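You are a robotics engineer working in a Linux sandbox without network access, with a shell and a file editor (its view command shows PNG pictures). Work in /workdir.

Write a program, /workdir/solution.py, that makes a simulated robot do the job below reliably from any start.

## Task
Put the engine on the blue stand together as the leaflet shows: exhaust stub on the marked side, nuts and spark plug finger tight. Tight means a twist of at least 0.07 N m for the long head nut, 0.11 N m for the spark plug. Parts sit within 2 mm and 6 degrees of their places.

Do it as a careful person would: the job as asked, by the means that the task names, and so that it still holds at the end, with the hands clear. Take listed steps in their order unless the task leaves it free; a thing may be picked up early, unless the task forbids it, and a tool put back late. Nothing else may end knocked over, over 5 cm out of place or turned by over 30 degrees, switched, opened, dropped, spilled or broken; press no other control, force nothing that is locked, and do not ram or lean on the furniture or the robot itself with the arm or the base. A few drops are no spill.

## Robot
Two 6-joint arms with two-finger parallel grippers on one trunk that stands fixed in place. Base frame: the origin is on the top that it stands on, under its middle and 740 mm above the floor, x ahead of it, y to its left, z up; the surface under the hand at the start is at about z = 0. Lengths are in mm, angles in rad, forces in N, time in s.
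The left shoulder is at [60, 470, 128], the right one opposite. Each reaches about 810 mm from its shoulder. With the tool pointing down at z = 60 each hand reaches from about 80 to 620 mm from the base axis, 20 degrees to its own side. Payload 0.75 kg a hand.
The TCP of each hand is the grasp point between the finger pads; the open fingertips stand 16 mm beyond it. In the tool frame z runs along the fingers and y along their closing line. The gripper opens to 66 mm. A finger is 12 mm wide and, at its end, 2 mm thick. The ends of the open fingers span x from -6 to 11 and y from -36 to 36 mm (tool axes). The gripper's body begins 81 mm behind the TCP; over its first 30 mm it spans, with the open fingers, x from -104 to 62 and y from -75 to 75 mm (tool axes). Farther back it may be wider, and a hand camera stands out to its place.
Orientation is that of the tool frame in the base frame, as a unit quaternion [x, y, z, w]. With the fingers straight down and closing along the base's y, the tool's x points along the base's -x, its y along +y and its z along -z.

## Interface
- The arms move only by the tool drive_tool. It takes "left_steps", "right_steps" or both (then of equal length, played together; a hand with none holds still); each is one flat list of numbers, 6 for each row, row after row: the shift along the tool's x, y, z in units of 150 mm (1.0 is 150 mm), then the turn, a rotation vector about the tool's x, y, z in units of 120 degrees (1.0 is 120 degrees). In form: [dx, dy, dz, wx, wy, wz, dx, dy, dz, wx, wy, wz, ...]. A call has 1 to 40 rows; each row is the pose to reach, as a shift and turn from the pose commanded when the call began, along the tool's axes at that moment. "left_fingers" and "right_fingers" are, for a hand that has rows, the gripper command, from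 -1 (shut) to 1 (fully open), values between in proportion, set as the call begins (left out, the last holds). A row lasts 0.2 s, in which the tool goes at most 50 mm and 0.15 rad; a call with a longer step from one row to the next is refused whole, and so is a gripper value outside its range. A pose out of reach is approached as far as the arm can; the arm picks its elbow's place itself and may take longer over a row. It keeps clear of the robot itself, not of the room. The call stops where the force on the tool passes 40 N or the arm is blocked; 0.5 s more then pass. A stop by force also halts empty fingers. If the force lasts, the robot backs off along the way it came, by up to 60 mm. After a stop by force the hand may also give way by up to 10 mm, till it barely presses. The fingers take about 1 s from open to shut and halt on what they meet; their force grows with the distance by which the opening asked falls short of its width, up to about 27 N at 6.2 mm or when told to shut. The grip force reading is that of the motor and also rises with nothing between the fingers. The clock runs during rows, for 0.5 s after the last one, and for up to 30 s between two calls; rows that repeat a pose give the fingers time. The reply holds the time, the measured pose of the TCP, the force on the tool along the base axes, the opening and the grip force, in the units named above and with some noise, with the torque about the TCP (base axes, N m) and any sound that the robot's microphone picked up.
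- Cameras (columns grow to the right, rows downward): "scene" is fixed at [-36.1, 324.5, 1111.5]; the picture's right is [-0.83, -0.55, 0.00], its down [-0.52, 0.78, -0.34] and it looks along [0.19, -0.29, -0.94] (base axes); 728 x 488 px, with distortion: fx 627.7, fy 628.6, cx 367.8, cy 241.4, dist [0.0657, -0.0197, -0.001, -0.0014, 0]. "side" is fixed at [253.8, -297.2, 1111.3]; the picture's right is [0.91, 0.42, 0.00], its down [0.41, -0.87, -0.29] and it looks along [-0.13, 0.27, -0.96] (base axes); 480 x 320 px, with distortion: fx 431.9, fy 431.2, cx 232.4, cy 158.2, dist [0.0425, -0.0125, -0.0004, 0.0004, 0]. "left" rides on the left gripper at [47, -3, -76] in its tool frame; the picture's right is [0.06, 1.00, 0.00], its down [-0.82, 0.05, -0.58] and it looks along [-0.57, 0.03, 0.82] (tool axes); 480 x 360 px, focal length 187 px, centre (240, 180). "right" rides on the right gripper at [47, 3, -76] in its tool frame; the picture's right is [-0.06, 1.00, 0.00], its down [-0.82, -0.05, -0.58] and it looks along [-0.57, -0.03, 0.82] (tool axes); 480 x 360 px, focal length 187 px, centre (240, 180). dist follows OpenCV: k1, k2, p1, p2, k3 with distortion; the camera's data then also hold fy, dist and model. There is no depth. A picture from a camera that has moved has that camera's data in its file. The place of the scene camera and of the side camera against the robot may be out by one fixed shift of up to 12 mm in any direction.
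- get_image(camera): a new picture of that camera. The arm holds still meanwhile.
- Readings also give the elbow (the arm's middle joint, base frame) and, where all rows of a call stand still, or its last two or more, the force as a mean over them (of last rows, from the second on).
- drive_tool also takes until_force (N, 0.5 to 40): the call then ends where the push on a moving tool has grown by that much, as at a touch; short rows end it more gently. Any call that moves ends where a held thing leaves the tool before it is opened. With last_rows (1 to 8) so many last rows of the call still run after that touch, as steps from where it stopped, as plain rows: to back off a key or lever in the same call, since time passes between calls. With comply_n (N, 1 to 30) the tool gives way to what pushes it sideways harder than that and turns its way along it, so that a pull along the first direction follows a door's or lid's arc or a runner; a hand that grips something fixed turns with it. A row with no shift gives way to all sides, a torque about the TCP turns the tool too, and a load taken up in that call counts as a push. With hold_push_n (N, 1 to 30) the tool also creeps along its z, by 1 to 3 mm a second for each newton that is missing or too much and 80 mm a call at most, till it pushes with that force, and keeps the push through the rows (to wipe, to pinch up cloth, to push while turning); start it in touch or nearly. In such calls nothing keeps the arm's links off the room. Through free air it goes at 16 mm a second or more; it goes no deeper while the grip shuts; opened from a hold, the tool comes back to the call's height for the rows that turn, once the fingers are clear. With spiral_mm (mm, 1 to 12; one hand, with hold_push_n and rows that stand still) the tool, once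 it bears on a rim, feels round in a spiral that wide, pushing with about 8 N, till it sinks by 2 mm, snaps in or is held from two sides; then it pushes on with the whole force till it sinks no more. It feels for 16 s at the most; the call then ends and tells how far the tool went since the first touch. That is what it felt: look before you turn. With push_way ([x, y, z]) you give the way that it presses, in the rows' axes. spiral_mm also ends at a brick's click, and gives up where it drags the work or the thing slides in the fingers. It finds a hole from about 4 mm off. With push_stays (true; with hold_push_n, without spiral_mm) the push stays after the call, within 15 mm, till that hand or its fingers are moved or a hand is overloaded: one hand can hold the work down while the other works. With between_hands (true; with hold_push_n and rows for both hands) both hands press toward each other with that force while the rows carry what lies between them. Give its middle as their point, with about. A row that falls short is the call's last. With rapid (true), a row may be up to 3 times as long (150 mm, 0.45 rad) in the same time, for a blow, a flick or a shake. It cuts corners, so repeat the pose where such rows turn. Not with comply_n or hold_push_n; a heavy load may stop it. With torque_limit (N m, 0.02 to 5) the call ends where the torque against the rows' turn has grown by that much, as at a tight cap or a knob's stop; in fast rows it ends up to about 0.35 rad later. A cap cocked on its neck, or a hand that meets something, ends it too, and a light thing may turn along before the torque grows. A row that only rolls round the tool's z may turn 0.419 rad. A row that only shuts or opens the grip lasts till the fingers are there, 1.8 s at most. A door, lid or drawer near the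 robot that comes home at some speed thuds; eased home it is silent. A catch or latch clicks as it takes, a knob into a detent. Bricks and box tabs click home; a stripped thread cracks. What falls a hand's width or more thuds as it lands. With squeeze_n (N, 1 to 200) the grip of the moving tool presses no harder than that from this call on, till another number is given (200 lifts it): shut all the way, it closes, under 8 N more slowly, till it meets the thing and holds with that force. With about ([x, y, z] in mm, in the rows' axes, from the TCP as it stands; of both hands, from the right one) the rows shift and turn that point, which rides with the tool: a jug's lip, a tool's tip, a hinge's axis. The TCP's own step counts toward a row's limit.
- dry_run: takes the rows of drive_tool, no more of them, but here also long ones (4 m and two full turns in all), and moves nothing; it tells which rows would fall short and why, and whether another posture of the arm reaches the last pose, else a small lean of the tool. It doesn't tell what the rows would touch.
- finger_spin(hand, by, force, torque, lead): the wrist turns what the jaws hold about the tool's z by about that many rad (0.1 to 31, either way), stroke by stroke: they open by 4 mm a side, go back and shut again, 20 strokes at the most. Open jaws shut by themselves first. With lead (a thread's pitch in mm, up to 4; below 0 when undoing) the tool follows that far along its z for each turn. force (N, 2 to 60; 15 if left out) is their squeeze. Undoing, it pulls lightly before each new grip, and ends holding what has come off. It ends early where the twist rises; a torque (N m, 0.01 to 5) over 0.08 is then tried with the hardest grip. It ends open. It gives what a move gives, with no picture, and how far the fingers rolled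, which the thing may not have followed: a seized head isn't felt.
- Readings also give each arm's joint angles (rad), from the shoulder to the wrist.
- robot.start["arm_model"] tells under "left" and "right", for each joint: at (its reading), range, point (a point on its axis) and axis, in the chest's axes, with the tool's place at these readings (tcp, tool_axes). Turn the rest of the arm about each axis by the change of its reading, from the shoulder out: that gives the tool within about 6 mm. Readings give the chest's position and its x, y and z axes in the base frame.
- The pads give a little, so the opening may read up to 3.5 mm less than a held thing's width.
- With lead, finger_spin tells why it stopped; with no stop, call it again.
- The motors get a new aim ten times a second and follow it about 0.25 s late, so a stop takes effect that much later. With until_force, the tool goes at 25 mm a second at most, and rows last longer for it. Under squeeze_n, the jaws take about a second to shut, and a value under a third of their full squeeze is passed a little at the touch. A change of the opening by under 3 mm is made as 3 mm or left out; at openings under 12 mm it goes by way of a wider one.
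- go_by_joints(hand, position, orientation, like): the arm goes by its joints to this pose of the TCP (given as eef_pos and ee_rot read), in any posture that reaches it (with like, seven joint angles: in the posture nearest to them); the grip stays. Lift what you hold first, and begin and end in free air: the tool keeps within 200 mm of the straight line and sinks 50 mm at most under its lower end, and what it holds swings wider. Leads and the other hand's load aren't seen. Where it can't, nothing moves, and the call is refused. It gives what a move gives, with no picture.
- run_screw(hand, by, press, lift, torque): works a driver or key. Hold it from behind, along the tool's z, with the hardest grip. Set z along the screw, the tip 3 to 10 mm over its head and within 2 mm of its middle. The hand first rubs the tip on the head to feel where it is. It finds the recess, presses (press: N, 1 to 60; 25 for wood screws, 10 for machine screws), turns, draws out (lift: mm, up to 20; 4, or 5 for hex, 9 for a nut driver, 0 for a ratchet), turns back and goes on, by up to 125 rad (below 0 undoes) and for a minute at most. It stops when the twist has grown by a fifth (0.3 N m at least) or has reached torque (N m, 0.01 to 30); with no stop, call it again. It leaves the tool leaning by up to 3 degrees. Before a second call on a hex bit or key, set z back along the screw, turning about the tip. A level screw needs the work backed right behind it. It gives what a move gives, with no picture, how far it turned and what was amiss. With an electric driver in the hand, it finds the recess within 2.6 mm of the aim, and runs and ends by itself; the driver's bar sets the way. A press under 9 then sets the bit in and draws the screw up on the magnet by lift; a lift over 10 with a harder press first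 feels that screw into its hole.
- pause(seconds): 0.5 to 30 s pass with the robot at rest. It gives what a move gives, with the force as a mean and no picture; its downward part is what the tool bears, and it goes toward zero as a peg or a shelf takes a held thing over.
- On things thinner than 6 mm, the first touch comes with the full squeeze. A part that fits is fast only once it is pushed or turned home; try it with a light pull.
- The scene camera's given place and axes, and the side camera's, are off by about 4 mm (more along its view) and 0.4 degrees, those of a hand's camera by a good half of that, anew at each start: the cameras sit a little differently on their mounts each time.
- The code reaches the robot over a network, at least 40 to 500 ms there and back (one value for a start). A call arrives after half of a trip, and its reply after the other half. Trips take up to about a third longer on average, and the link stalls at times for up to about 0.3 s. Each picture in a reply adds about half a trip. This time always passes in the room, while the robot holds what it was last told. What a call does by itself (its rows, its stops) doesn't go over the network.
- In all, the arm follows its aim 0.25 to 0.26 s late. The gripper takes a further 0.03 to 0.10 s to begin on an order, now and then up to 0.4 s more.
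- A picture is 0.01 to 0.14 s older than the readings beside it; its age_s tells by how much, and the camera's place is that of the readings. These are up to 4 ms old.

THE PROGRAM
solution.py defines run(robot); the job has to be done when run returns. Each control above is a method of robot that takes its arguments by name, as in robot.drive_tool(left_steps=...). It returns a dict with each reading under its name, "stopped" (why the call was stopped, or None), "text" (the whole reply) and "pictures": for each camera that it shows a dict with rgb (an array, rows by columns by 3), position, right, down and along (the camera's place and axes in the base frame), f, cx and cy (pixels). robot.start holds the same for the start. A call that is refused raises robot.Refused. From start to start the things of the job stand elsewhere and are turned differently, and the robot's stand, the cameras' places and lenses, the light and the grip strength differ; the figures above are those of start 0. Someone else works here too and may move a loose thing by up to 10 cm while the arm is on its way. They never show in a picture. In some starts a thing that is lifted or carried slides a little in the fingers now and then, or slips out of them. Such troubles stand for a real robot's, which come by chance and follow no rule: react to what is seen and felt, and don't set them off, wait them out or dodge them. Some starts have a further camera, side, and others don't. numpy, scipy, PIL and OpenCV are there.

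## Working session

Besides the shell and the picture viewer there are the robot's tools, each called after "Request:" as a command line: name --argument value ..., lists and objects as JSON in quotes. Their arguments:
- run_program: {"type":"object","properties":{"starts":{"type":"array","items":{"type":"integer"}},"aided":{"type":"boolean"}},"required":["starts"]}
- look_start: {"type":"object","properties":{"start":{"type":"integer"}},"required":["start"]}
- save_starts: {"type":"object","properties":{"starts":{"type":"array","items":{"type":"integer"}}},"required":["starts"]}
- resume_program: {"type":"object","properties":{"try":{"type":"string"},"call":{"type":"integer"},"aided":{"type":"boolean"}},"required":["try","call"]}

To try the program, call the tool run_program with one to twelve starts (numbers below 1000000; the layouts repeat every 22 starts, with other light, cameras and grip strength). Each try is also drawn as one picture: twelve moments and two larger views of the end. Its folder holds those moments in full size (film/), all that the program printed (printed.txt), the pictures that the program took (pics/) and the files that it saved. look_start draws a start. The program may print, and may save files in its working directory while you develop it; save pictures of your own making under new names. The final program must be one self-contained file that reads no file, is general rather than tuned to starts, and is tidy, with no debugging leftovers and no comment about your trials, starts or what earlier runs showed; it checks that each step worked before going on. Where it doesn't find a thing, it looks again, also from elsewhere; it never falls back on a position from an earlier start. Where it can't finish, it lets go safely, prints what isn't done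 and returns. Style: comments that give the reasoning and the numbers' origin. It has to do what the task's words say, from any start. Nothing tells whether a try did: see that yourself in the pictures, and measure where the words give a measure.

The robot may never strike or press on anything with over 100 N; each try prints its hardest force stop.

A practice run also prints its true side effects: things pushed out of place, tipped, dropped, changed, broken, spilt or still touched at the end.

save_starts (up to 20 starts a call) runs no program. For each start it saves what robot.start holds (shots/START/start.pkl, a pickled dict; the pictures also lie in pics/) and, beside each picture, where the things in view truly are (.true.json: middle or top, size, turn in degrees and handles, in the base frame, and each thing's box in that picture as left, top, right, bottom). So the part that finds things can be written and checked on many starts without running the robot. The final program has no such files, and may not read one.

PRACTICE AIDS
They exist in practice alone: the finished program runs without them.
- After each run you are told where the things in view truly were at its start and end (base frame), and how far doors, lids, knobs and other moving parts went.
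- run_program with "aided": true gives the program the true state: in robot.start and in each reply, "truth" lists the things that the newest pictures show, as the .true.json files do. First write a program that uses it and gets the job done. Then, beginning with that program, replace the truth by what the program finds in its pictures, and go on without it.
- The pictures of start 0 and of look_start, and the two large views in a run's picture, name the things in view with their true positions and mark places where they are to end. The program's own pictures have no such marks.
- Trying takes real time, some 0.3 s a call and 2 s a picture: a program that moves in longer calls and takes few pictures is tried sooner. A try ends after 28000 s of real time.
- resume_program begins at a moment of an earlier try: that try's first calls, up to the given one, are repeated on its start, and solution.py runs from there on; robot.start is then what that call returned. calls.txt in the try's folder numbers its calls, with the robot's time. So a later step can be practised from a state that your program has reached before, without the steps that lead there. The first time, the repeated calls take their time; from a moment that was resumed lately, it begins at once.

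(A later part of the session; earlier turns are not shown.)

```bash
cd /workdir
cat src/70_grips.py src/72_blots.py src/75_scout.py
```

```text
# ------------------------------------------------------------------ grips

@dataclasses.dataclass
class Grip:
    """How a part is pinched. The tool may tilt about the closing line without spoiling the pinch."""
    spot: tuple                    # the middle of the pinch, in the part's frame turned by one of the yaws
    width: float
    yaws: range                    # of the closing line, from the part's y
    period: int                    # the part fits its place again after this turn
    spare: float = 10.             # the fingers open this much wider
    pad: tuple = (4.2, 0, 12)      # the point of the pads that meets the spot: 4 mm in from the tips
    tilts: range = range(-45, 41, 5)
    fuss: float = 1 / 60           # the merit that each degree of tilt costs
    heavy: bool = False            # it has to be set down; a light part may slide down its stud by itself
    press: float = 11.             # how far the soft arm may be sent past a touch: about 1 N for each mm
    face: tuple = ('z', 0)         # turns the spot's frame, for a pinch from elsewhere than the top
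    run: float = 7.                # the last of the way in goes along the fingers

    def holds(self):
        """The tool's possible poses in the part's frame."""
        for yaw, flip, tilt in itertools.product(self.yaws, (0, 180) if self.spot[1] else (0,), self.tilts):
            spot = turn('z', yaw) @ turn(*self.face) @ shift(*self.spot)
            yield spot @ turn('z', flip) @ turn('y', tilt) @ DOWN @ shift(*np.negative(self.pad))

    def before(self, T):
        """Where the tool comes straight down, to end at T."""
        return T @ shift(0, 0, -self.run)


# Gaskets, cylinder and head are about as wide as the open jaws or wider, so one finger goes into their
# middle hole. A fingertip just fits the head's plug hole, if it stands nearly upright.
GRIPS = {
    'dowel': [Grip((0, 0, 9), 9.4, range(0, 360, 15), 15)],
    'base gasket': [Grip((0, 28.05, .75), 7.9, range(90, 360, 180), 90, press=6)],
    'cylinder': [Grip((0, 33, 78), 26, range(0, 360, 180), 360, spare=12, pad=(3, 0, 4), fuss=1 / 40, heavy=True)],
    'head gasket': [Grip((0, 26.25, .75), 11.5, range(90, 360, 180), 90, press=6)],
    'head': [Grip((0, (side + 4.4) / 2, 21), side - 4.4, range(yaw, 360, 180), 180, spare=7,
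                  tilts=range(-25, 11, 5), fuss=1 / 10, heavy=True, press=8) for side, yaw in ((35, 90), (46, 0))],
    'washer': [Grip((0, 0, 1), 14.1, range(0, 360, 15), 15)],
    'nut': [Grip((0, 0, 12), 11, range(30, 360, 60), 15)],
    # On the plug, the jaws shut narrowest along the line of its visible corners.
    'plug': [Grip((0, 0, 27), 20.8, range(0, 360, 60), 15, tilts=range(-55, 46, 5))],
}
# A tumbled cylinder or head is set upright by quarter turns on the bench. The cylinder is pinched by its wall at
# either end, or, to swing it round, across its fins. The head is stood on edge by its hole, and then laid over by a pinch across its thickness.
TURNS = {
    'cylinder': [Grip((0, (wall + 20) / 2, end), wall - 20, yaws, 360, spare=14, pad=(3, 0, deep), tilts=range(-40, 41, 5),
                      heavy=True, face=('y', flip), run=28)
                 for wall, end, deep, flip, yaws in ((46, 78, 2, 0, range(0, 360, 180)), (35, 78, 2, 0, range(90, 360, 180)),
                                                     (23, 0, 8, 180, range(0, 360, 90)))]
    + [Grip((0, 55.5, side - 2), 45, range(yaw, 360, 180), 360, spare=12, tilts=range(-20, 21, 10), heavy=True, face=('x', 90), run=14)
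       for side, yaw in ((35, 90), (42, 0))],
    'head': [dataclasses.replace(grip, spot=(0, grip.spot[1], -1), period=360, face=('y', 180), run=15) for grip in GRIPS['head']]
    + [Grip((0, 11, side - 10), 22, range(yaw, 360, 180), 360, spare=14, tilts=range(-30, 31, 10), heavy=True, face=('x', 90), run=28)
       for side, yaw in ((35, 90), (46, 0))],
}
# These go over all four studs.
WIDE = ('base gasket', 'cylinder', 'head gasket', 'head')
# These are the same at both ends, so either end may go down.
LENGTHS = {'dowel': 15., 'nut': 19.5}


@dataclasses.dataclass(eq=False)
class Seat:
    """Where a kind of part belongs on some base; the heights count from that place."""
    kind: str
    base: str
    place: np.ndarray
    hover: float    # where it can be carried in
    entry: float    # where it first meets the base
    loose: float    # where it stays when let go: a threaded part stands on its first thread

    def holds(self, T):
        """Whether a part at T lies in this seat, as far as pictures can tell."""
        return math.dist(T[:3, 3], self.place[:3, 3] + (0, 0, self.loose)) < 2.5


def present_seat(world, name):
    """The seat that a waiting part is in. The board's pins stand 5 mm into the parts, the plug 12.5 mm in its socket."""
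    entry = 12.5 if kind(name) == 'plug' and world.parent[name] == 'board' else 5
    return Seat(kind(name), world.parent[name], world.value[name], entry + 25, entry, 0)


def seat_at(part, x, y, z, meets=STUD_TOP, yaw=0, loose=0.):
    return Seat(part, 'crankcase', upright(x, y, z, yaw), max(STUD_TOP, meets) + 18 - z, meets - z, loose)


GASKET = 1.25
CYLINDER_TOP = GASKET - SPIGOT + CYLINDER_HEIGHT
HEAD_TOP = CYLINDER_TOP + GASKET + HEAD_HEIGHT
# The leaflet's steps 2 to 9. Turned by -90 degrees, the cylinder has its stub over the mark,
# and the head's fins run as in the view from above. STUDS goes crosswise.
STEPS = [[seat_at('dowel', x, y, -6.5) for x, y in DOWEL_STUDS],
         [seat_at('base gasket', 0, 0, 0)],
         [seat_at('cylinder', 0, 0, GASKET - SPIGOT, STUD_TOP - SPIGOT, -90)],
         [seat_at('head gasket', 0, 0, CYLINDER_TOP)],
         [seat_at('head', 0, 0, CYLINDER_TOP + GASKET, yaw=-90)],
         [seat_at('washer', x, y, HEAD_TOP) for x, y in STUDS],
         [seat_at('nut', x, y, HEAD_TOP + 2, loose=5.5) for x, y in STUDS],
         [seat_at('plug', 0, 0, HEAD_TOP - 12, HEAD_TOP - 1.5, loose=6.2)]]


@dataclasses.dataclass
class Plan:
    name: str
    hand: Hand
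    grip: Grip
    hold: np.ndarray    # the tool in the part's frame
    seat: Seat
    place: np.ndarray   # the part in the frame of the seat's base
    drop: float         # the height at which it has to be let go
    merit: float


def is_stray(world, name):
    """A small part that lies loose, off its pin or rest."""
    return world.parent[name] == 'bench' and name not in ('cylinder', 'head')


def bench_seats(world, name):
    """The free places of the bench, in each of the ways in which a part may be laid down there."""
    part, (points, middle, radius) = kind(name), body(kind(name))
    solids = stacked(world.covers('bench', [name, *SIDES]))
    # Let go at 35 degrees, the head falls flat.
    rests = RESTING.get(part, [np.eye(4)])[:4] + [turn(axis, 35) for axis in 'xy'] * (part == 'head')
    rests = [rest @ shift(*-middle) for rest in rests if lean(rest) < min(100, lean(world.where(name)) + 20)]
    return [Seat(part, 'bench', upright(x, y, -apply(rest, points)[:, 2].min(), yaw) @ rest, 40, 7, 0)
            for x in range(110, 480, 60) for y in range(-420, 421, 60) if distance([(x, y, 6)], solids) > radius + 15
            for rest in rests for yaw in range(0, 360, 30)]


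def headroom(world, name):
    """At 80 mm the fingers pass over whatever may have been pushed near since the last look. Up on the engine, reach is short."""
    return 80 if world.where(name)[2, 3] < DECK / 2 else 30


class Planner:
    """Weighs the ways in which one hand can bring a part to one of some seats with one grip."""

    def __init__(self, hand, name, seats, grip):
        self.hand, self.name, self.seats, self.grip = hand, name, seats, grip
        self.base, self.engine = hand.world.where(seats[0].base), hand.world.where('crankcase')
        self.room = hand.room(grip.width + grip.spare, skip=[name, *SIDES], laden=False)
        self.fingers = gripper_shape(grip.width).placed(inv(hand.world.value[hand.camera]))
        self.weighed = {}

    def ease(self, T, heights):
        """At most 1: the least of the joints' slack and the clearance along a rise, each by its due."""
        worst = 1.
        for h in heights:
            q = self.hand.reading(shift(0, 0, h) @ T)
            if (worst := min(worst, slack(q) / 3)) <= 0 or (worst := min(worst, self.room.at(q) / 3 - .3)) <= 0:
                break
        return worst

    def placing(self, seat, T):
        """Merit and drop, if the tool were at T with the part seated."""
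        drop = seat.entry - 4
        merit = self.ease(T, (drop, seat.entry, seat.hover))
        if merit <= 0:
            return -math.inf, 0
        if seat.base == 'bench':
            return self.laying(seat, T), 0
        while drop > seat.loose:
            q = self.hand.reading(shift(0, 0, max(seat.loose, drop - 2)) @ T)
            if slack(q) < .75 or self.room.at(q) < (1.6 if self.grip.heavy else 5):
                break
            drop = max(seat.loose, drop - 2)
        over = shift(0, 0, seat.entry) @ T
        # A nearly stretched arm holds its height poorly.
        bent = min(1.5, (self.hand.reading(over)[2] - 22) / 25)
        return merit + bent + self.hand.shows(over, 'crankcase', self.engine, self.fingers) - drop / 50, drop

    def laying(self, seat, T):
        """On the bench, the nearer to upright and the shorter the way, the better."""
        ease = self.ease(self.grip.before(T), (3, 40))
        way = gap(seat.place, self.hand.world.where(self.name))[0]
        return ease - lean(seat.place) / 20 - way / 300 - self.cramp(T) - lean(T @ DOWN) / 90 if ease > 0 else -math.inf

    def onward(self, hold, merit=0.):
        """The plans for a part that is held so."""
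        for seat in self.seats:
            for spin in range(0, 360, 360 if seat.base == 'bench' else self.grip.period):
                place = seat.place @ turn('z', spin)
                T = self.base @ place @ hold
                key = seat, T.round(1).tobytes()
                if key not in self.weighed:
                    self.weighed[key] = self.placing(seat, T)
                more, drop = self.weighed[key]
                if more > -math.inf:
                    yield Plan(self.name, self.hand, self.grip, hold, seat, place, drop, merit + more)

    def stray_holds(self, part):
        """A dropped part lies right on a top, so the fingertips go down to that top and no farther.

        If it lies on its side, the tool tilts far toward one end, so that it can later stand the part up.
        """
        grip, world = self.grip, self.hand.world
        if lean(part) > 45:
            grip = dataclasses.replace(grip, yaws=range(0, 360, 10), tilts=[*range(-90, -44, 5), *range(45, 91, 5)])
        elif grip.period == 90:
            grip = dataclasses.replace(grip, yaws=range(0, 360, 90))
        for hold in grip.holds():
            T, spot = part @ hold, apply(part @ hold, grip.pad)
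            if abs(T[2, 1]) < .52:
                level = spot[2] - world.height(self.name, [spot])
                T = shift(0, 0, max(0, level + .2 - apply(T, gripper_shape(grip.width).skin)[:, 2].min())) @ T
                # Of a tilted fingertip, only the lower corner reaches a flat part.
                if apply(inv(T), spot)[2] > 15.5:
                    corner = min(apply(T, [(0, 0, 15.8), (8.3, 0, 15.8)]), key=lambda point: point[2])
                    T = shift(*(spot - corner)[:2]) @ T
                yield inv(part) @ T

    def cramp(self, T):
        """0 to 1: the robot ends a move where the gripper comes within about 90 mm of the axis of an arm's foot."""
        x, y, z = apply(T, gripper_shape(0).skin).T
        return float(np.clip(10 - np.hypot(x - 60, abs(y) - 470)[z < 175].min(initial=100) / 10, 0, 1))

    def plans(self):
        part, top = self.hand.world.where(self.name), headroom(self.hand.world, self.name)
        stray = is_stray(self.hand.world, self.name)
        for hold in self.stray_holds(part) if stray else self.grip.holds():
            taking = min(self.ease(part @ hold, (3 * stray, 15)), self.ease(self.grip.before(part @ hold), (15, top / 2, top)))
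            if taking > 0:
                # With a sloping closing line, the upper fingertip gets less far round a dropped part.
                taking -= self.cramp(part @ hold) + lean(part @ hold @ DOWN) * self.grip.fuss + 4 * stray * abs((part @ hold)[2, 1])
                yield from self.onward(hold, taking)


# ------------------------------------------------------------------ a dropped part in the pictures

class Blot:
    """A patch of a part's colour in one picture."""

    def __init__(self, view, place, covers, part, pixels, spots):
        self.view, self.back, self.covers, self.part = view, inv(place), covers, part
        self.pixels, self.spot, self.eye = pixels[::1 + len(pixels) // 120], np.median(spots, 0), place[:3, 3]
        self.way = (self.spot - self.eye) / math.dist(self.spot, self.eye)
        # In squares of the part's radius: a whole part covers between 0.6 and 2.
        self.area = ((apply(self.back, spots)[:, 2] / view.focal[0] / body(part)[2]) ** 2).sum()

    def passes(self, point):
        """How near the ray through the patch comes to a point."""
        return np.linalg.norm(np.cross(point - self.eye, self.way))

    def shown(self, T):
        return self.view.shown(apply(self.back @ T, body(self.part)[0]), self.covers)

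    def misses(self, T, shown):
        """In mm, for the part at T: from its shown points to its paint, and from the patch to its points."""
        points, _, radius = body(self.part)
        X = apply(self.back @ T, points)
        uv, mm = self.view.project(X), X[:, 2].mean() / self.view.focal[0]
        # The points lie about a tenth of the radius apart.
        return (sample(self.view.unpainted(PAINT[self.part]), uv[None])[0][shown] * mm,
                np.maximum(cKDTree(uv).query(self.pixels)[0] * mm - radius / 15, 0))


def fit_blots(blots, T, rounds):
    """Move a part from T till it covers the patches and no more; gives the pose and the share that agrees."""
    points, middle, radius = body(blots[0].part)
    # A small part's patches are too coarse to tell a tilt.
    steps, grain = spread(radius / 40, (1.5, 1.5, 1.5) if radius > 20 else (0, 0, 1.5)), 1 + radius / 30
    shown, level = [blot.shown(T) for blot in blots], min(blot.spot[2] for blot in blots)

    def moved(step):
        return pose(apply(T, middle)) @ twist(step) @ pose(-apply(T, middle)) @ T

    def misses(step):
        """The last one draws the part onto what the rays land on."""
        return [*(miss for blot, some in zip(blots, shown) for miss in blot.misses(moved(step), some)),
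                np.array([apply(moved(step), points)[:, 2].min() - level]) / 3]

    for _ in range(rounds):
        groups = misses(np.zeros(6))
        miss = np.concatenate(groups)
        J = np.stack([np.concatenate(misses(step)) - miss for step in np.diag(steps)], 1)
        weight = np.concatenate([1 / len(group) / (1 + (group / (2 * grain)) ** 2) for group in groups if len(group)])
< truncated lines 281-302 >
...       found.append((T, agreed, float(np.mean(edges))))
    return max(found, key=lambda f: 2 * f[1] + f[2])


# ------------------------------------------------------------------ finding things

BENCH = ((-50, 560), (-560, 560))
# For each thing that stands on the bench: the level of its origin, the turns to try first (half of
# them are ruled out by symmetry; the leaflet faces its reader), and the share of its edges that has
# to be found, which lies over what other things and shadows reach.
STANDING = {'crankcase': (DECK, (-45, 45), .5), 'board': (0, (-180, 180), .5), 'rest': (0, (-180, 0), .6),
            'cylinder': (0, (-180, 0), .6), 'head': (0, (-180, 0), .48), 'leaflet': (0, (-135, -45), .5)}


def enough(name):
    """The share of a part's edges that proves it in a near view. An empty boss has rings much like a washer's."""
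    return .53 if kind(name) == 'washer' else .43


class Scout:
    """Finds the things on the bench, and finds them again when they have been moved."""

    def __init__(self, robot, world, hands):
        self.robot, self.world, self.hands = robot, world, hands
        self.fixed = [name for name in robot.start['pictures'] if name not in SIDES]
        self.shares = {}
        for base, load in (('board', ON_BOARD), ('rest', ON_REST)):
            for k, (part, T) in enumerate(load):
                world.put(f'{part} {k}' if base == 'board' else part, base, T, spread((.5, .5, .2), (.3, .3, 2)))

    def load(self, name):
        return [] if name == 'crankcase' else self.world.carried_by(name)

    def spot(self, name, camera, view, area, yaws):
        """Sweep one picture for a thing, and enter it in the world if it is there."""
        world, (z, _, sure) = self.world, STANDING[name]
        finds = view.sweep(world.where(camera), world.shape(name, self.load(name)), z, yaws, area, world.covers(camera, [name]))
        for share, T in finds:
            print('   spot', name, camera, round(share, 2), T[:3, 3].round(), round(heading(T)))
            if share < sure:
                break
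            clash = distance(apply(inv(T), robot_shape().skin), stacked(SHAPES[name].solids)) < -15
            if all(lo < v < hi for v, (lo, hi) in zip(T[:2, 3], area)) and not clash:
                world.put(name, 'bench', upright(*T[:2, 3], z, heading(T)), spread((15, 15, .5), (.2, .2, 3)))
                if name == 'rest' and self.green('base gasket', camera, view) < self.green('head gasket', camera, view):
                    world.nudge(name, spread(0, (0, 0, 180)))
                self.shares = {key: old for key, old in self.shares.items() if key[1] != name}
                return True
        return False

    def green(self, gasket, camera, view):
        """The rest looks the same both ways round, but the base gasket is green and the other copper."""
        band = [(a * x, b * y, .5) for x, y in ((28, 13), (13, 28)) for a in (1, -1) for b in (1, -1)]
        rgb = sample(view.image, view.project(apply(inv(self.world.where(camera)) @ self.world.where(gasket), band))[None])[0]
        return np.median(rgb[:, 1] - rgb[:, 0])

    def compare(self, views):
        """Fit all things in the fixed cameras' views; what shows far worse than before has been moved."""
        for (camera, view), name in itertools.product(views, STANDING):
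            if self.world.known(name) and self.world.parent[name] == 'bench':
                share = self.world.see(view, camera, name, self.load(name), least=.5)
                before = self.shares.setdefault((camera, name), share)
                if before > .55 and share < .6 * before and name != 'crankcase':
                    raise Lost(name)

    def clear_for(self, hand):
        for other in self.hands.values():
            if other is not hand:
                other.go_home()

    def overview(self):
        for hand in self.hands.values():
            hand.go_home()
        return [(name + ' camera', View(self.robot.get_image(camera=name)['pictures'][name])) for name in self.fixed]

    def tour(self, area):
        """Views of a hand camera from high over the area, its middle first."""
        middle = np.mean(area, 1)
        spots = [middle + np.multiply(way, np.ptp(area, axis=1)) / 3 for way in ((0, 0), (0, 1), (0, -1), (1, 0), (-1, 0))]
        for x, y in spots:
            hand = self.hands['left' if y > 0 else 'right']
            self.clear_for(hand)
            # With the fingertips at 280 mm the hand passes over all things, even unknown ones.
            high = [q for q in hand.viewpoints((x, y, 0), 430, 40) if links(hand.side, q)[1][2, 3] > 296]
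            if high:
                hand.travel(high[0])
                hand.snap()
                yield hand.camera, hand.view

    def search(self, name, area=BENCH):
        """Look anew, with the fixed cameras and then from the hands."""
        self.world.forget(name)
        views = self.overview()
        for camera, view in itertools.chain(views, self.tour(area)):
            if self.spot(name, camera, view, area, (-180, 180) if name == 'crankcase' else STANDING[name][1]):
                return self.compare(views)
        raise Lost(name)

    def visit(self, name, distances=(150, 190, 240), over=0.):
        """Take the hands to where a thing should show best, one place after the other, well apart and over a height."""
        views = [(merit, hand, q) for hand in self.hands.values() for merit, q in hand.views_of(name, distances)
                 if links(hand.side, q)[1][2, 3] > over]
        views, used = [view for view in views if view[0] > .08], []

        def wrist(hand, q):
            return apply(links(hand.side, q)[1], (0, 0, -HAND))

        def worth(view):
            """A view from elsewhere tells the depth."""
            return view[0] + min([.3] + [math.dist(wrist(*view[1:]), old) / 500 for old in used])

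        while views:
            _, hand, q = max(views, key=worth)
            views = [view for view in views if view[1] is not hand or abs(view[2] - q).max() > 30]
            self.clear_for(hand)
            if hand.room().route(hand.arm.q, q) is not None:
                used.append(wrist(hand, q))
                hand.travel(q)
                yield hand

    def coloured(self, name, hand):
        """How much of a part has its own colour in a hand's picture. An empty seat has edges much like the part's."""
        points = apply(inv(self.world.where(hand.camera)) @ self.world.where(name), body(kind(name))[0])
        points = points[hand.view.shown(points, self.world.covers(hand.camera, [name]))]
        return np.mean(sample(hand.view.unpainted(PAINT[kind(name)]), hand.view.project(points)[None]) < 1.5) if len(points) else 0

    def confirm(self, name, base, T, sigma, jump=None):
        """Suppose that a thing is at T on base; it is, if it shows there in two views of three."""
        self.world.put(name, base, T, sigma)
        shares = []
        for hand in itertools.islice(self.visit(name), 3):
            shares.append(hand.look(name, base, least=enough(name), jump=jump) * (self.coloured(name, hand) > .3))
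            print('   confirm', name, base, shares, self.world.where(name)[:3, 3])
            if sum(share >= enough(name) for share in shares) == 2:
                return True
            if max(shares) < .2 or len(shares) == 2 and max(shares) < enough(name):
                break
        self.world.forget(name)
        return False

    def orient(self):
        """From afar the cylinder looks the same both ways round, so look for the stub at one end, then at the other."""
        world, best = self.world, [0., 0.]
        for end in (0, 1):
            world.put('stub', 'cylinder', STUB, spread(.5, .5))
            for hand in itertools.islice(self.visit('stub', over=125), 3):
                best[end] = max(best[end], hand.look('stub', 'cylinder'))
                print('   stub', end, best)
                # The bare bench beside the fins reaches 0.4.
                if best[end] > .55:
                    break
            world.forget('stub')
            if best[end] > max(.55 * (1 - end), best[1 - end]):
                return
            world.put('cylinder', 'bench', world.where('cylinder') @ turn('z', 180), spread((4, 4, .5), (.2, .2, 3)))

    def blots(self, name, camera, view):
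        """The patches of a part's colour, and of about its size, that no known thing accounts for."""
        world, part, place = self.world, kind(name), self.world.where(camera)
        paint, radius, back = PAINT[part], body(part)[2], inv(place)
        # Below row 160, a hand's picture shows mostly the gripper.
        uv = np.argwhere(view.paints[paint][:160 if camera.split()[0] in SIDES else None])[:, ::-1]
        rays = view.rays(np.vstack([uv, (0, 0)]))[:-1]
        backs = [other for other in world.things() if kind(other) in ('board', 'rest')
                 or paint != 'grey' and other != 'leaflet' and PAINT.get(kind(other)) != paint]
        alike = world.covers(camera, [name, *backs]) + trim_shape().placed(back @ world.where('crankcase')) * (paint == 'brass')
        # A gasket's glints and fringes come in all colours.
        for gasket in {'base gasket', 'head gasket'}.intersection(world.things()) - {name}:
            alike += card_shape().placed(back @ world.where(gasket))
        far = place[2, 3] / np.maximum(-rays @ place[2, :3], 1e-3)
        far = np.minimum(far, depth(rays, [planes for other in backs for planes in world.shape(other).placed(back @ world.where(other))]))
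        spots = apply(place, rays * far[:, None])
        keep = ((spots[:, :2] > np.min(BENCH, 1)) & (spots[:, :2] < np.max(BENCH, 1))).all(1)
        keep[keep] = np.isinf(depth(rays[keep], alike, -4 if camera.split()[0] in SIDES else -9))
        uv, spots = uv[keep], spots[keep]
        mask = np.zeros(view.size[::-1], np.uint8)
        mask[uv[:, 1], uv[:, 0]] = 1
        # Thin streaks are grain or fringes, unless the part itself is thin in the picture.
        if radius > 20:
            mask = cv2.morphologyEx(mask, cv2.MORPH_OPEN, np.ones((2, 2)), anchor=(0, 0))
        labels = cv2.connectedComponents(cv2.dilate(mask, np.ones((3, 3))))[1][uv[:, 1], uv[:, 0]]
        covers = world.covers(camera, [name])
        blots = [Blot(view, place, covers, part, uv[labels == k], spots[labels == k]) for k in set(labels) - {0}]
        return [blot for blot in blots if .15 < blot.area < 5 and abs(blot.spot[1]) < BENCH[1][1] - 40]

    def inspect(self, name, spot):
        """Look at a spot from three sides; if the part lies there, enter it in the world."""
        world, blots = self.world, []
        _, middle, radius = body(kind(name))
        world.put(name, 'bench', upright(*spot) @ shift(*-middle[:2]), spread(1, 1))
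        # The fingertips keep over the part however it lies.
        for count, hand in enumerate(self.visit(name, np.array((130, 170, 220)) + 1.5 * radius, spot[2] + 2 * radius + 30)):
            hand.look('crankcase')
            blot = min(self.blots(name, hand.camera, hand.view), key=lambda blot: blot.passes(spot), default=None)
            blots += [blot] if blot and blot.passes(spot) < radius + 20 else []
            # Glare can take the colour out of one view.
            if len(blots) == 3 or count > (3 if blots else 0):
                break
        T, agreed, edges = reckon(blots) if blots else (None, 0, 0)
        print('   inspect', name, spot, len(blots), 'agreed %.2f edges %.2f' % (agreed, edges), T is not None and (apply(T, middle), lean(T)))
        if agreed < .7 or edges < .2:
            world.forget(name)
            return False
        # Pictures tell a height worst; a part that seems to be within 6 mm of a top lies on it.
        height = world.height(name, apply(T, SHAPES[kind(name)].skin))
        T = shift(0, 0, -height * (height < 6)) @ T
        if name in STANDING and lean(T) < 7 and T[2, 3] < 6:
            world.put(name, 'bench', upright(*T[:2, 3], 0, heading(T)), spread((3, 3, .5), (.2, .2, 3)))
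        else:
            world.put(name, 'bench', T, scatter(spread((2, 2, .7), 4 if radius > 20 else (1, 1, 8)), inv(T) @ pose(apply(T, middle))))
        hand.see(name)
        return True

    def outlooks(self, name, middle):
        """Views of the fixed cameras, then of the hands, in rings round a spot."""
        yield from self.overview()
        for radius, count in ((0, 1), (150, 5), (330, 8)):
            for way in np.arange(count) * 360 / count:
                x, y = np.clip(apply(upright(*middle, 0, way), (radius, 0, 0))[:2], np.min(BENCH, 1) + 50, np.max(BENCH, 1) - 80)
                self.world.put(name, 'bench', upright(x, y), spread(1, 1))
                hand = next(self.visit(name, (250, 300), 140), None)
                self.world.forget(name)
                if hand:
                    hand.look('crankcase')
                    yield hand.camera, hand.view

    def hunt(self, name, middle):
        """Look for a dropped part by its colour; whole patches near where it fell go first."""
        def doubt(blot):
            return math.dist(blot.spot[:2], middle) - 400 * min(blot.area, .8)

        tried = []
        for camera, view in self.outlooks(name, middle):
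            for blot in sorted(self.blots(name, camera, view), key=doubt)[:3]:
                print('   blot', name, camera, blot.spot)
                if all(math.dist(blot.spot, spot) > 20 for spot in tried):
                    tried.append(blot.spot)
                    if self.inspect(name, blot.spot):
                        return True
        return False

    def survey(self):
        pictures = self.robot.start['pictures']
        views = [(name + ' camera', View(pictures[name])) for name in self.fixed]
        for camera, view in views:
            self.world.put(camera, 'bench', view.place, spread(8, .4))
        near = [(hand.camera, hand.view) for hand in self.hands.values()]
        for name, (_, yaws, _) in STANDING.items():
            # From afar, the leaflet's four plain edges are easily taken for the room's.
            any(self.spot(name, camera, view, BENCH, yaws) for camera, view in (near + views if name == 'leaflet' else views + near))
        self.compare(views)

    def calibrate(self, hand):
        """Look at the crankcase from several sides, each time from nearer, to learn the joints' offsets."""
        used, shares = [hand.home], []
        for far in (260, 200, 170, 220, 190):
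            spots = hand.viewpoints(apply(self.world.where('crankcase'), (0, 0, 50)), far, (far - 100) / 3)
            if spots:
                used.append(max(spots, key=lambda q: min(50, min(abs(q - u)[3:].max() for u in used)) - .1 * abs(q - hand.arm.q).max()))
                hand.travel(used[-1])
                shares.append(hand.look('crankcase'))
            if sum(share > .5 for share in shares) == 3:
                return
        raise Lost('crankcase')
```

```bash
cd /workdir; cat src/80_fit.py src/90_job.py
```

```text
# ------------------------------------------------------------------ putting a part on

class Fitting:
    """Brings one part from where it waits to its seat."""

    def __init__(self, plan):
        self.plan, self.name, self.grip, self.part = plan, plan.name, plan.grip, plan.seat.kind
        self.hand, self.arm, self.world = plan.hand, plan.hand.arm, plan.hand.world
        self.origin, self.stray = present_seat(self.world, self.name), is_stray(self.world, self.name)
        self.loose = self.origin.base if self.origin.base in ('board', 'rest') else self.name
        self.pinch, self.tumbled = self.grip.width, self.grip not in GRIPS[self.part]

    def grasp(self):
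        return self.world.where(self.name) @ self.plan.hold

    def spy(self, mm):
        """Find the waiting part, and first what it lies on, which may have been nudged by mm."""
        world, hand, load = self.world, self.hand, self.world.carried_by(self.loose)
        world.loosen(self.loose, level_spread(world.where(self.loose), mm, mm))
        hand.snap()
        share = hand.see(self.loose, load, jump=level_spread(world.where(self.loose), 6, 5))
        # A small or tumbled part shows too few edges to be called missing here; the fingers will tell.
        if share < .4 and not self.stray and not self.tumbled:
            raise Lost(self.loose)
        if self.name != self.loose:
            hand.see(self.name)

    def take(self):
        world, hand, grip = self.world, self.hand, self.grip
        self.arm.fingers(grip.width + grip.spare)
        hand.go(shift(0, 0, headroom(world, self.name)) @ grip.before(self.grasp()))
        self.spy(1.5)
        hand.slide(shift(0, 0, 15) @ grip.before(self.grasp()))
        self.spy(.3)
        for _ in range(5):
            # On the run along the fingers, all joints come to move the way that they end.
            goal = self.grasp()
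            path = [shift(0, 0, h) @ grip.before(goal) for h in (8, 5, 2)]
            path += [goal @ shift(0, 0, -d) for d in (*np.arange(grip.run, 5, -4), 5, 3, 1.5, 0)]
            if self.stray or self.name == 'head':
                # Here the fingertips go down till they touch.
                hand.follow(path + [shift(0, 0, -4 * self.stray) @ goal], until_force=8, free=False)
            elif not hand.follow(path) and self.arm.stopped != 'out of reach':
                raise Trouble(f'the hand was stopped on its way to the {self.part}')
            self.spy(1.5)
            miss = apply(inv(self.grasp()) @ hand.tool(), grip.pad) - grip.pad
            print('take miss', miss)
            if self.stray:
                # Having touched the top, the fingers are as low as they can get.
                down = hand.tool()[2, :3]
                miss = miss - down * np.clip(miss @ down, -4, 4)
            if (abs(miss) < (2.2, 2.5, 1.8)).all():
                break
            hand.slide(grip.before(hand.tool()), free=False)
            hand.lift(12)
            self.spy(1)
        else:
            raise Trouble(f'the fingers did not get round the {self.part}')
        self.arm.fingers(0)
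        self.pinch = self.arm.width
        if not self.held():
            raise Lost(self.name)
        # The pads give, so the opening reads up to 3.5 mm less than the part's width; a tilted finger in a round hole makes it more.
        if not -3.5 < self.pinch - grip.width < (grip.spare / 2 if grip.heavy else 3):
            raise Trouble(f'the fingers shut to {self.pinch} mm, which is not the {self.part}')
        world.follow()
        # A hexagon that was taken by its corners rolls onto its flats.
        world.hand_over(self.name, hand.side, spread(1.2, (3, 3, 15) if self.stray else 2))
        hand.look(self.name, 'bench')

    def held(self):
        return self.arm.width > self.grip.width / 3

    def offset(self):
        """How far the part is from its place, in the axes of the seat's base."""
        return (inv(self.world.where(self.plan.seat.base)) @ self.world.where(self.name))[:3, 3] - self.plan.place[:3, 3]

    def height(self):
        return self.offset()[2]

    def aside(self):
        return math.hypot(*self.offset()[:2])

    def goal(self, height=0.):
        """The tool's pose that holds the part so far over its seat."""
        return self.world.where(self.plan.seat.base) @ shift(0, 0, height) @ self.plan.place @ inv(self.world.value[self.name])

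    def look(self, **options):
        return self.hand.look(self.name, self.plan.seat.base, **options)

    def watch(self, mm=.3, degrees=1.5):
        """Follow the held part, which may have moved so much in the fingers, or slid much farther."""
        if not self.held():
            raise Lost(self.name)
        # Between the pads it slides mostly along its own axis, and swings about the closing line (y).
        hold = inv(self.world.value[self.name])
        pinch = upright(*apply(hold, self.grip.pad), math.degrees(math.atan2(-hold[0, 1], hold[1, 1])))
        self.world.loosen(self.name, scatter(spread((.6 * mm, .3 * mm, mm), (degrees / 2, degrees, degrees / 2)), pinch))
        self.look(jump=scatter(spread((1.2, .4, 3.5), (3, 7, 3)), pinch))

    def replan(self):
        """After a slide in the fingers, the planned pose of the tool may be out of reach or collide."""
        hold = inv(self.world.value[self.name])
        if max(np.divide(gap(hold @ shift(*self.grip.pad), self.plan.hold @ shift(*self.grip.pad)), (3.5, 6))) < 1:
            return False
        plans = Planner(self.hand, self.name, [self.plan.seat], self.grip).onward(hold)
        plan = max(plans, key=lambda plan: plan.merit, default=None)
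        print('replan', untwist(inv(self.plan.hold) @ hold) / spread(1, 1), plan and plan.drop)
        if plan is None:
            raise Trouble(f'the {self.part} has slid too far in the fingers')
        self.plan = plan
        return True

    def rise(self):
        """Straight up, off the pin or the studs."""
        x, y, z = (inv(self.world.where('crankcase')) @ self.world.where(self.name))[:3, 3]
        if math.hypot(x, y) < 60 and z > -20:
            self.hand.lift(max(1, STUD_TOP + 18 - z), free=False)
        else:
            self.hand.lift(40)

    def carry(self):
        self.rise()
        self.watch(.4, 2)
        if self.grip.heavy and not min(self.pinch, self.grip.width) - 1.5 < self.arm.width < self.pinch + 1.5:
            raise Trouble(f'the {self.part} is slipping')
        self.replan()
        for _ in range(3):
            self.hand.go(self.goal(self.plan.seat.hover))
            self.watch(1, 3)
            if not self.replan():
                break

    def press(self, poses):
        """Where the arm is stiff, a few millimetres past a touch would press hard."""
        self.hand.follow(poses, free=False, until_force=20)
        self.watch(.5, 3)

    def wiggle(self, height, radius):
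        """Go round twice while pressing on, which frees the joints and lets the chamfers guide the part."""
        ring = [shift(radius * math.cos(a), radius * math.sin(a)) for a in np.arange(16) * math.pi / 4]
        self.press([way @ self.goal(height) for way in ring + [np.eye(4)]])
        print('wiggle', self.offset(), self.arm.force)

    def line_up(self):
        """Come to rest just over the entry; the joints are most exact after a short run in one way."""
        entry = self.plan.seat.entry
        for allowed in (1.8, 2.2, 2.6, 3):
            self.hand.slide(self.goal(entry + 13), free=False)
            self.hand.sink(self.goal(entry), (10, 7, 4.5))
            self.watch()
            print('over', self.offset() - (0, 0, entry))
            if self.aside() < allowed:
                return
        raise Trouble(f'the {self.part} could not be lined up')

    def caught(self):
        """A light pull: a part that doesn't come up has caught on its stud or thread."""
        before = self.height()
        self.hand.lift(9, free=False)
        print('pull', before, self.height(), self.arm.force)
        return self.height() < before + 2.5

    def set_on(self):
        """Bring the part down through the seat's entry."""
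        entry, press = self.plan.seat.entry, self.grip.press
        # The studs' chamfers are 2 mm long.
        inside = entry - np.clip(entry - self.plan.drop - 1.5, 2.3, 3.2)
        for _ in range(5):
            self.line_up()
            self.press([self.goal(entry + h) for h in (3.5, 2.5, 1.6, .9, .2, -.5, -1.2, -2, -3, -4.5, -6)])
            print('after', self.offset() - (0, 0, entry), self.arm.force)
            for depth, radius in ((3 + press / 2, 1.2), (press, 2.2)):
                if self.height() > inside:
                    self.wiggle(entry - depth, radius)
            if self.height() <= inside and self.aside() < 2.5 or self.caught():
                return
        raise Trouble(f'the {self.part} did not go on')

    def lower(self):
        """Down the studs, 30 mm between looks; what sticks on the way is wiggled."""
        drop, stalls = self.plan.drop, 0
        while (height := self.height()) > drop + 1.5 and stalls < 3:
            aim = max(drop, height - 30)
            self.hand.sink(self.goal(), np.linspace(height, aim, 2 + int((height - aim) / 5))[1:], free=False, until_force=14)
            self.watch()
            print('lower', aim, self.offset(), self.arm.force)
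            if self.height() > height - 1.5:
                # A light part that sits on its stud finds the rest of the way best by itself.
                if not self.grip.heavy or self.height() < drop + 3:
                    return
                stalls += 1
                self.wiggle(self.height() - self.grip.press, .8 * stalls)

    def let_go(self):
        """Open and rise clear; gives whether the part is sure to lie in its place."""
        world, hand, seat, height = self.world, self.hand, self.plan.seat, self.height()
        clear = hand.tool()[2, 3] + seat.hover - height
        self.arm.fingers(self.grip.width + self.grip.spare, relax=True)
        world.put(self.name, seat.base, shift(0, 0, seat.loose) @ self.plan.place, spread((.5, .5, 1.5), (1, 1, 4 if seat.loose else 1)))
        share = self.look()
        hand.slide(hand.tool() @ shift(0, 0, -7), free=False)
        hand.lift(max(10, clear - hand.tool()[2, 3]))
        share = max(share, self.look())
        print('clear', self.offset(), share)
        # A light part that has gone well down its stud can't have left it, even if it is hidden now.
        return not self.grip.heavy and height < seat.entry - 15 or share >= enough(self.name) and seat.holds(world.value[self.name])

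    def lay_down(self):
        """On the bench it goes by touch; where the part then lies is for the cameras to find."""
        hand = self.hand
        hand.go(self.goal(self.plan.seat.hover))
        hand.sink(self.goal(), [32, 24, *np.arange(16, -9 if self.grip.heavy else -3, -2)], free=False, until_force=8)
        self.arm.fingers(self.arm.width + self.grip.spare, relax=True)
        self.world.hand_over(self.name, 'bench', spread(3, 3))
        hand.slide(self.grip.before(hand.tool()), pace=4, free=False)
        hand.lift(40, free=False)

    def put_back(self):
        """Set the part down where it was taken from."""
        if self.aside() < 10:
            self.rise()
        self.plan = dataclasses.replace(self.plan, seat=self.origin, place=self.origin.place, drop=0)
        if self.origin.base == 'bench':
            self.lay_down()
            raise Lost(self.name)
        self.hand.go(self.goal(self.origin.hover))
        with contextlib.suppress(Trouble):
            self.set_on()
        if not self.let_go():
            raise Lost(self.name)

    def run(self):
        """Gives whether the part is sure to lie in its place."""
        self.take()
        if self.plan.seat.base == 'bench':
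            self.rise()
            self.lay_down()
            return False
        try:
            self.carry()
            self.set_on()
        except Trouble:
            if not self.held():
                raise Lost(self.name) from None
            self.put_back()
            raise
        # What leaves the fingers now slides down the stud by itself.
        with contextlib.suppress(Lost):
            self.lower()
        return self.let_go()


# ------------------------------------------------------------------ the job

class Job:
    """Works through the leaflet; after any trouble it takes stock and goes on from there."""

    def __init__(self, robot):
        self.robot = robot
        self.world = World({side: Arm(robot, side) for side in SIDES})
        self.hands = {side: Hand(self.world, side) for side in SIDES}
        self.scout = Scout(robot, self.world, self.hands)
        self.calibrated, self.fitted, self.tight = set(), {}, set()
        self.homes, self.lost, self.failed = {}, {}, []
        self.failures, self.attempts = collections.Counter(), collections.Counter()

    def use(self, hand):
        """Clear the other arm away; with both at home, check that nothing has been moved."""
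        if any(other.away() for other in self.hands.values() if other is not hand):
            self.scout.compare(self.scout.overview())

    def calibrate(self, hand):
        self.use(hand)
        self.scout.calibrate(hand)
        self.calibrated.add(hand.side)

    def plans(self, names, seats, grips=GRIPS):
        for hand, name in itertools.product(self.hands.values(), names if seats else ()):
            for grip in grips[kind(name)]:
                yield from Planner(hand, name, seats, grip).plans()

    def merit(self, plan):
        """Grips that have failed before count less."""
        return plan.merit - 1.5 * sum((old.name, old.hand) == (plan.name, plan.hand) and gap(old.hold, plan.hold)[1] < 25
                                      for old in self.failed)

    def best(self, names, seat):
        return max(self.plans(names, [seat]), key=self.merit, default=None)

    def detour(self, name, goals, grips):
        """The best plan that lays a part on the bench, so that the next grip can bring it to one of the goals."""
        world, place = self.world, self.world.where(name)
        plans = sorted(self.plans([name], bench_seats(world, name), grips), key=self.merit, reverse=True)
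        kept, tried = (world.parent[name], world.value[name]), set()
        try:
            for plan in plans:
                if plan.seat not in tried and len(tried) < 250:
                    tried.add(plan.seat)
                    world.parent[name], world.value[name] = 'bench', plan.place
                    if grips is TURNS and lean(plan.place) < 45 or any(self.plans([name], goals, grips)):
                        return plan
        finally:
            world.parent[name], world.value[name] = kept
        # From upside down, any quarter turn helps.
        return next((plan for plan in plans if lean(plan.place) < lean(place) - 45), None)

    def rescue(self, name, seat):
        """If no one grip brings a part to its seat, it goes by way of its old place or of the bench."""
        world = self.world
        if name in TURNS and lean(world.where(name)) > 30:
            return self.detour(name, [goal for goal in bench_seats(world, name) if lean(goal.place) < 45], TURNS)
        for goal in (seat, self.homes[name]):
            plan = self.best([name], goal)
            if not plan and seat.kind in LENGTHS and lean(world.where(name)) > 45:
                world.put(name, 'bench', world.where(name) @ shift(0, 0, LENGTHS[seat.kind]) @ FLIPPED, spread(1.5, 3))
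                plan = self.best([name], goal)
            if plan:
                return plan
        return self.detour(name, [seat], GRIPS)

    def plan(self, seat):
        """What lies astray goes first."""
        world = self.world
        waiting = [name for name in world.things() if kind(name) == seat.kind and name not in self.fitted.values()]
        for name in waiting:
            home = self.homes.setdefault(name, present_seat(world, name))
            if world.parent[name] != home.base or max(gap(world.value[name], home.place)) > 15:
                if plan := self.rescue(name, seat):
                    return plan
        return self.best([name for name in waiting if lean(world.where(name)) < 30], seat)

    def fit(self, seat):
        world = self.world
        if seat.kind == 'cylinder' and world.parent['cylinder'] == 'bench' and lean(world.where('cylinder')) < 30:
            self.scout.orient()
        plan = self.plan(seat)
        if plan is None:
            raise Trouble(f'no hand reaches both the {seat.kind} and its place')
        print('plan', plan.name, plan.hand.side, plan.seat.base, plan.place[:3, 3], 'lean %.0f drop %.1f merit %.2f slant %.0f %.0f' % (lean(plan.place), plan.drop, plan.merit, lean(world.where(plan.name) @ plan.hold @ DOWN), lean(plan.place @ plan.hold @ DOWN)), plan.grip.spot)
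        self.use(plan.hand)
        try:
            sure = Fitting(plan).run()
        except Trouble as trouble:
            self.failed += [] if isinstance(trouble, Lost) else [plan]
            raise
        if plan.seat.base == 'bench':
            sure = self.scout.inspect(plan.name, apply(plan.place, body(seat.kind)[1]) * (1, 1, 0))
            self.lost.update({} if sure else {plan.name: plan.place[:2, 3]})
        if not sure:
            raise Lost(plan.name)
        if plan.seat is seat:
            self.fitted[seat] = plan.name

    def lies_at(self, name, seat):
        """Whether a part has fallen into a seat or, if it is a wide one, onto the studs' tops."""
        sigma = spread((.6, .6, 1.5), (1, 1, 17 if seat.kind in THREADS else 1))
        return (self.scout.confirm(name, seat.base, shift(0, 0, seat.loose) @ seat.place, sigma, spread((.7, .7, 7), (4, 4, 2)))
                or name in WIDE and seat.base == 'crankcase' and self.scout.confirm(
                    name, seat.base, shift(0, 0, seat.entry) @ seat.place, spread((7, 7, 1), (1.5, 1.5, 8)), spread((4, 4, 4), (9, 9, 4))))

    def find(self, name):
        """A part that left the fingers near a seat is sought there first, then by its colour, then in the other seats."""
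        world, scout = self.world, self.scout
        if kind(name) not in PAINT or name not in self.lost:
            return scout.search(name)
        step = next((step for step in STEPS if any(seat not in self.fitted for seat in step)), [])
        seats = [seat for seat in step if seat.kind == kind(name) and seat not in self.fitted]

        def way(seat):
            return math.dist(self.lost[name], (world.where(seat.base) @ seat.place)[:2, 3])

        # Only a small part bounces far.
        seats = [seat for seat in seats if way(seat) < 100] if name in STANDING else sorted([*seats, self.homes[name]], key=way)
        if not (any(self.lies_at(name, seat) for seat in seats if way(seat) < 60) or scout.hunt(name, self.lost[name])
                or any(self.lies_at(name, seat) for seat in seats if way(seat) >= 60)):
            if name not in STANDING:
                raise Lost(name)
            scout.search(name)
        del self.lost[name]
        for seat in seats:
            T = inv(world.where(seat.base) @ seat.place) @ world.where(name)
            square = abs(wrap(heading(T), GRIPS[seat.kind][0].period)) < 8 and lean(T) < 25
            # What hangs on its studs is taken again if it is heavy; else the next part pushes it home.
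            if square and math.hypot(*T[:2, 3]) < 4 and T[2, 3] < (2.5 if name in STANDING else seat.entry - 1):
                if world.parent[name] != seat.base:
                    world.put(name, seat.base, shift(0, 0, seat.loose) @ seat.place, spread(1, (1, 1, 17)))
                self.fitted.update({seat: name} if seat in step else {})

    def screw(self, seat):
        screwing = Screwing(self.world, self.hands.values(), self.fitted[seat], seat)
        print('stance', screwing.hand.side, round(lean(screwing.slant)), screwing.first, screwing.last)
        self.use(screwing.hand)
        screwing.run()
        self.tight.add(seat)

    def tasks(self):
        """What is still to do, in order: words, action, and what it acts on."""
        for name in dict.fromkeys([*STANDING, *self.lost]):
            # The leaflet matters only as a thing to keep off.
            if not self.world.known(name) and not (name == 'leaflet' and self.failures[name]):
                yield f'find the {kind(name)}', self.find, name
        for side, hand in self.hands.items():
            if side not in self.calibrated:
                yield f'look at the engine with the {side} hand', self.calibrate, hand
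        for step in STEPS:
            yield from ((f'put on a {seat.kind}', self.fit, seat) for seat in step if seat not in self.fitted)
            yield from ((f'tighten a {seat.kind}', self.screw, seat) for seat in step if seat.kind in THREADS and seat not in self.tight)

    def take_stock(self, trouble):
        """Let go, rise clear, and strike out what can no longer be relied on."""
        world = self.world
        gone = [trouble.name] if isinstance(trouble, Lost) else []
        for name in gone + [name for side in SIDES for name in world.carried_by(side)]:
            if world.known(name):
                self.lost[name] = world.where(name)[:2, 3]
            world.forget(name)
            self.fitted = {seat: other for seat, other in self.fitted.items() if other != name}
        for hand in self.hands.values():
            if hand.away():
                hand.arm.fingers(max(20, hand.arm.width + 8 * hand.arm.gripping()), relax=True)
                hand.back_off()

    def work(self):
        while task := next(self.tasks(), None):
            words, action, what = task
            try:
                action(what)
            except (Trouble, self.robot.Refused) as trouble:
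                print(f'Could not {words}: {trouble}.')
                self.take_stock(trouble)
                self.failures[what] += 1
            self.attempts[what] += 1
            # Setting a tumbled part upright takes several rounds, and it may slip more than once.
            if self.failures[what] > (2 if action == self.find else 5) or self.attempts[what] > 12:
                break


def run(robot):
    job = Job(robot)
    job.scout.survey()
    job.work()
    for hand in job.hands.values():
        with contextlib.suppress(Trouble, robot.Refused):
            hand.go_home()
    left = [words for words, _, _ in job.tasks()]
    print('Not done: ' + '; '.join(left) + '.' if left else 'The engine is together.')
```

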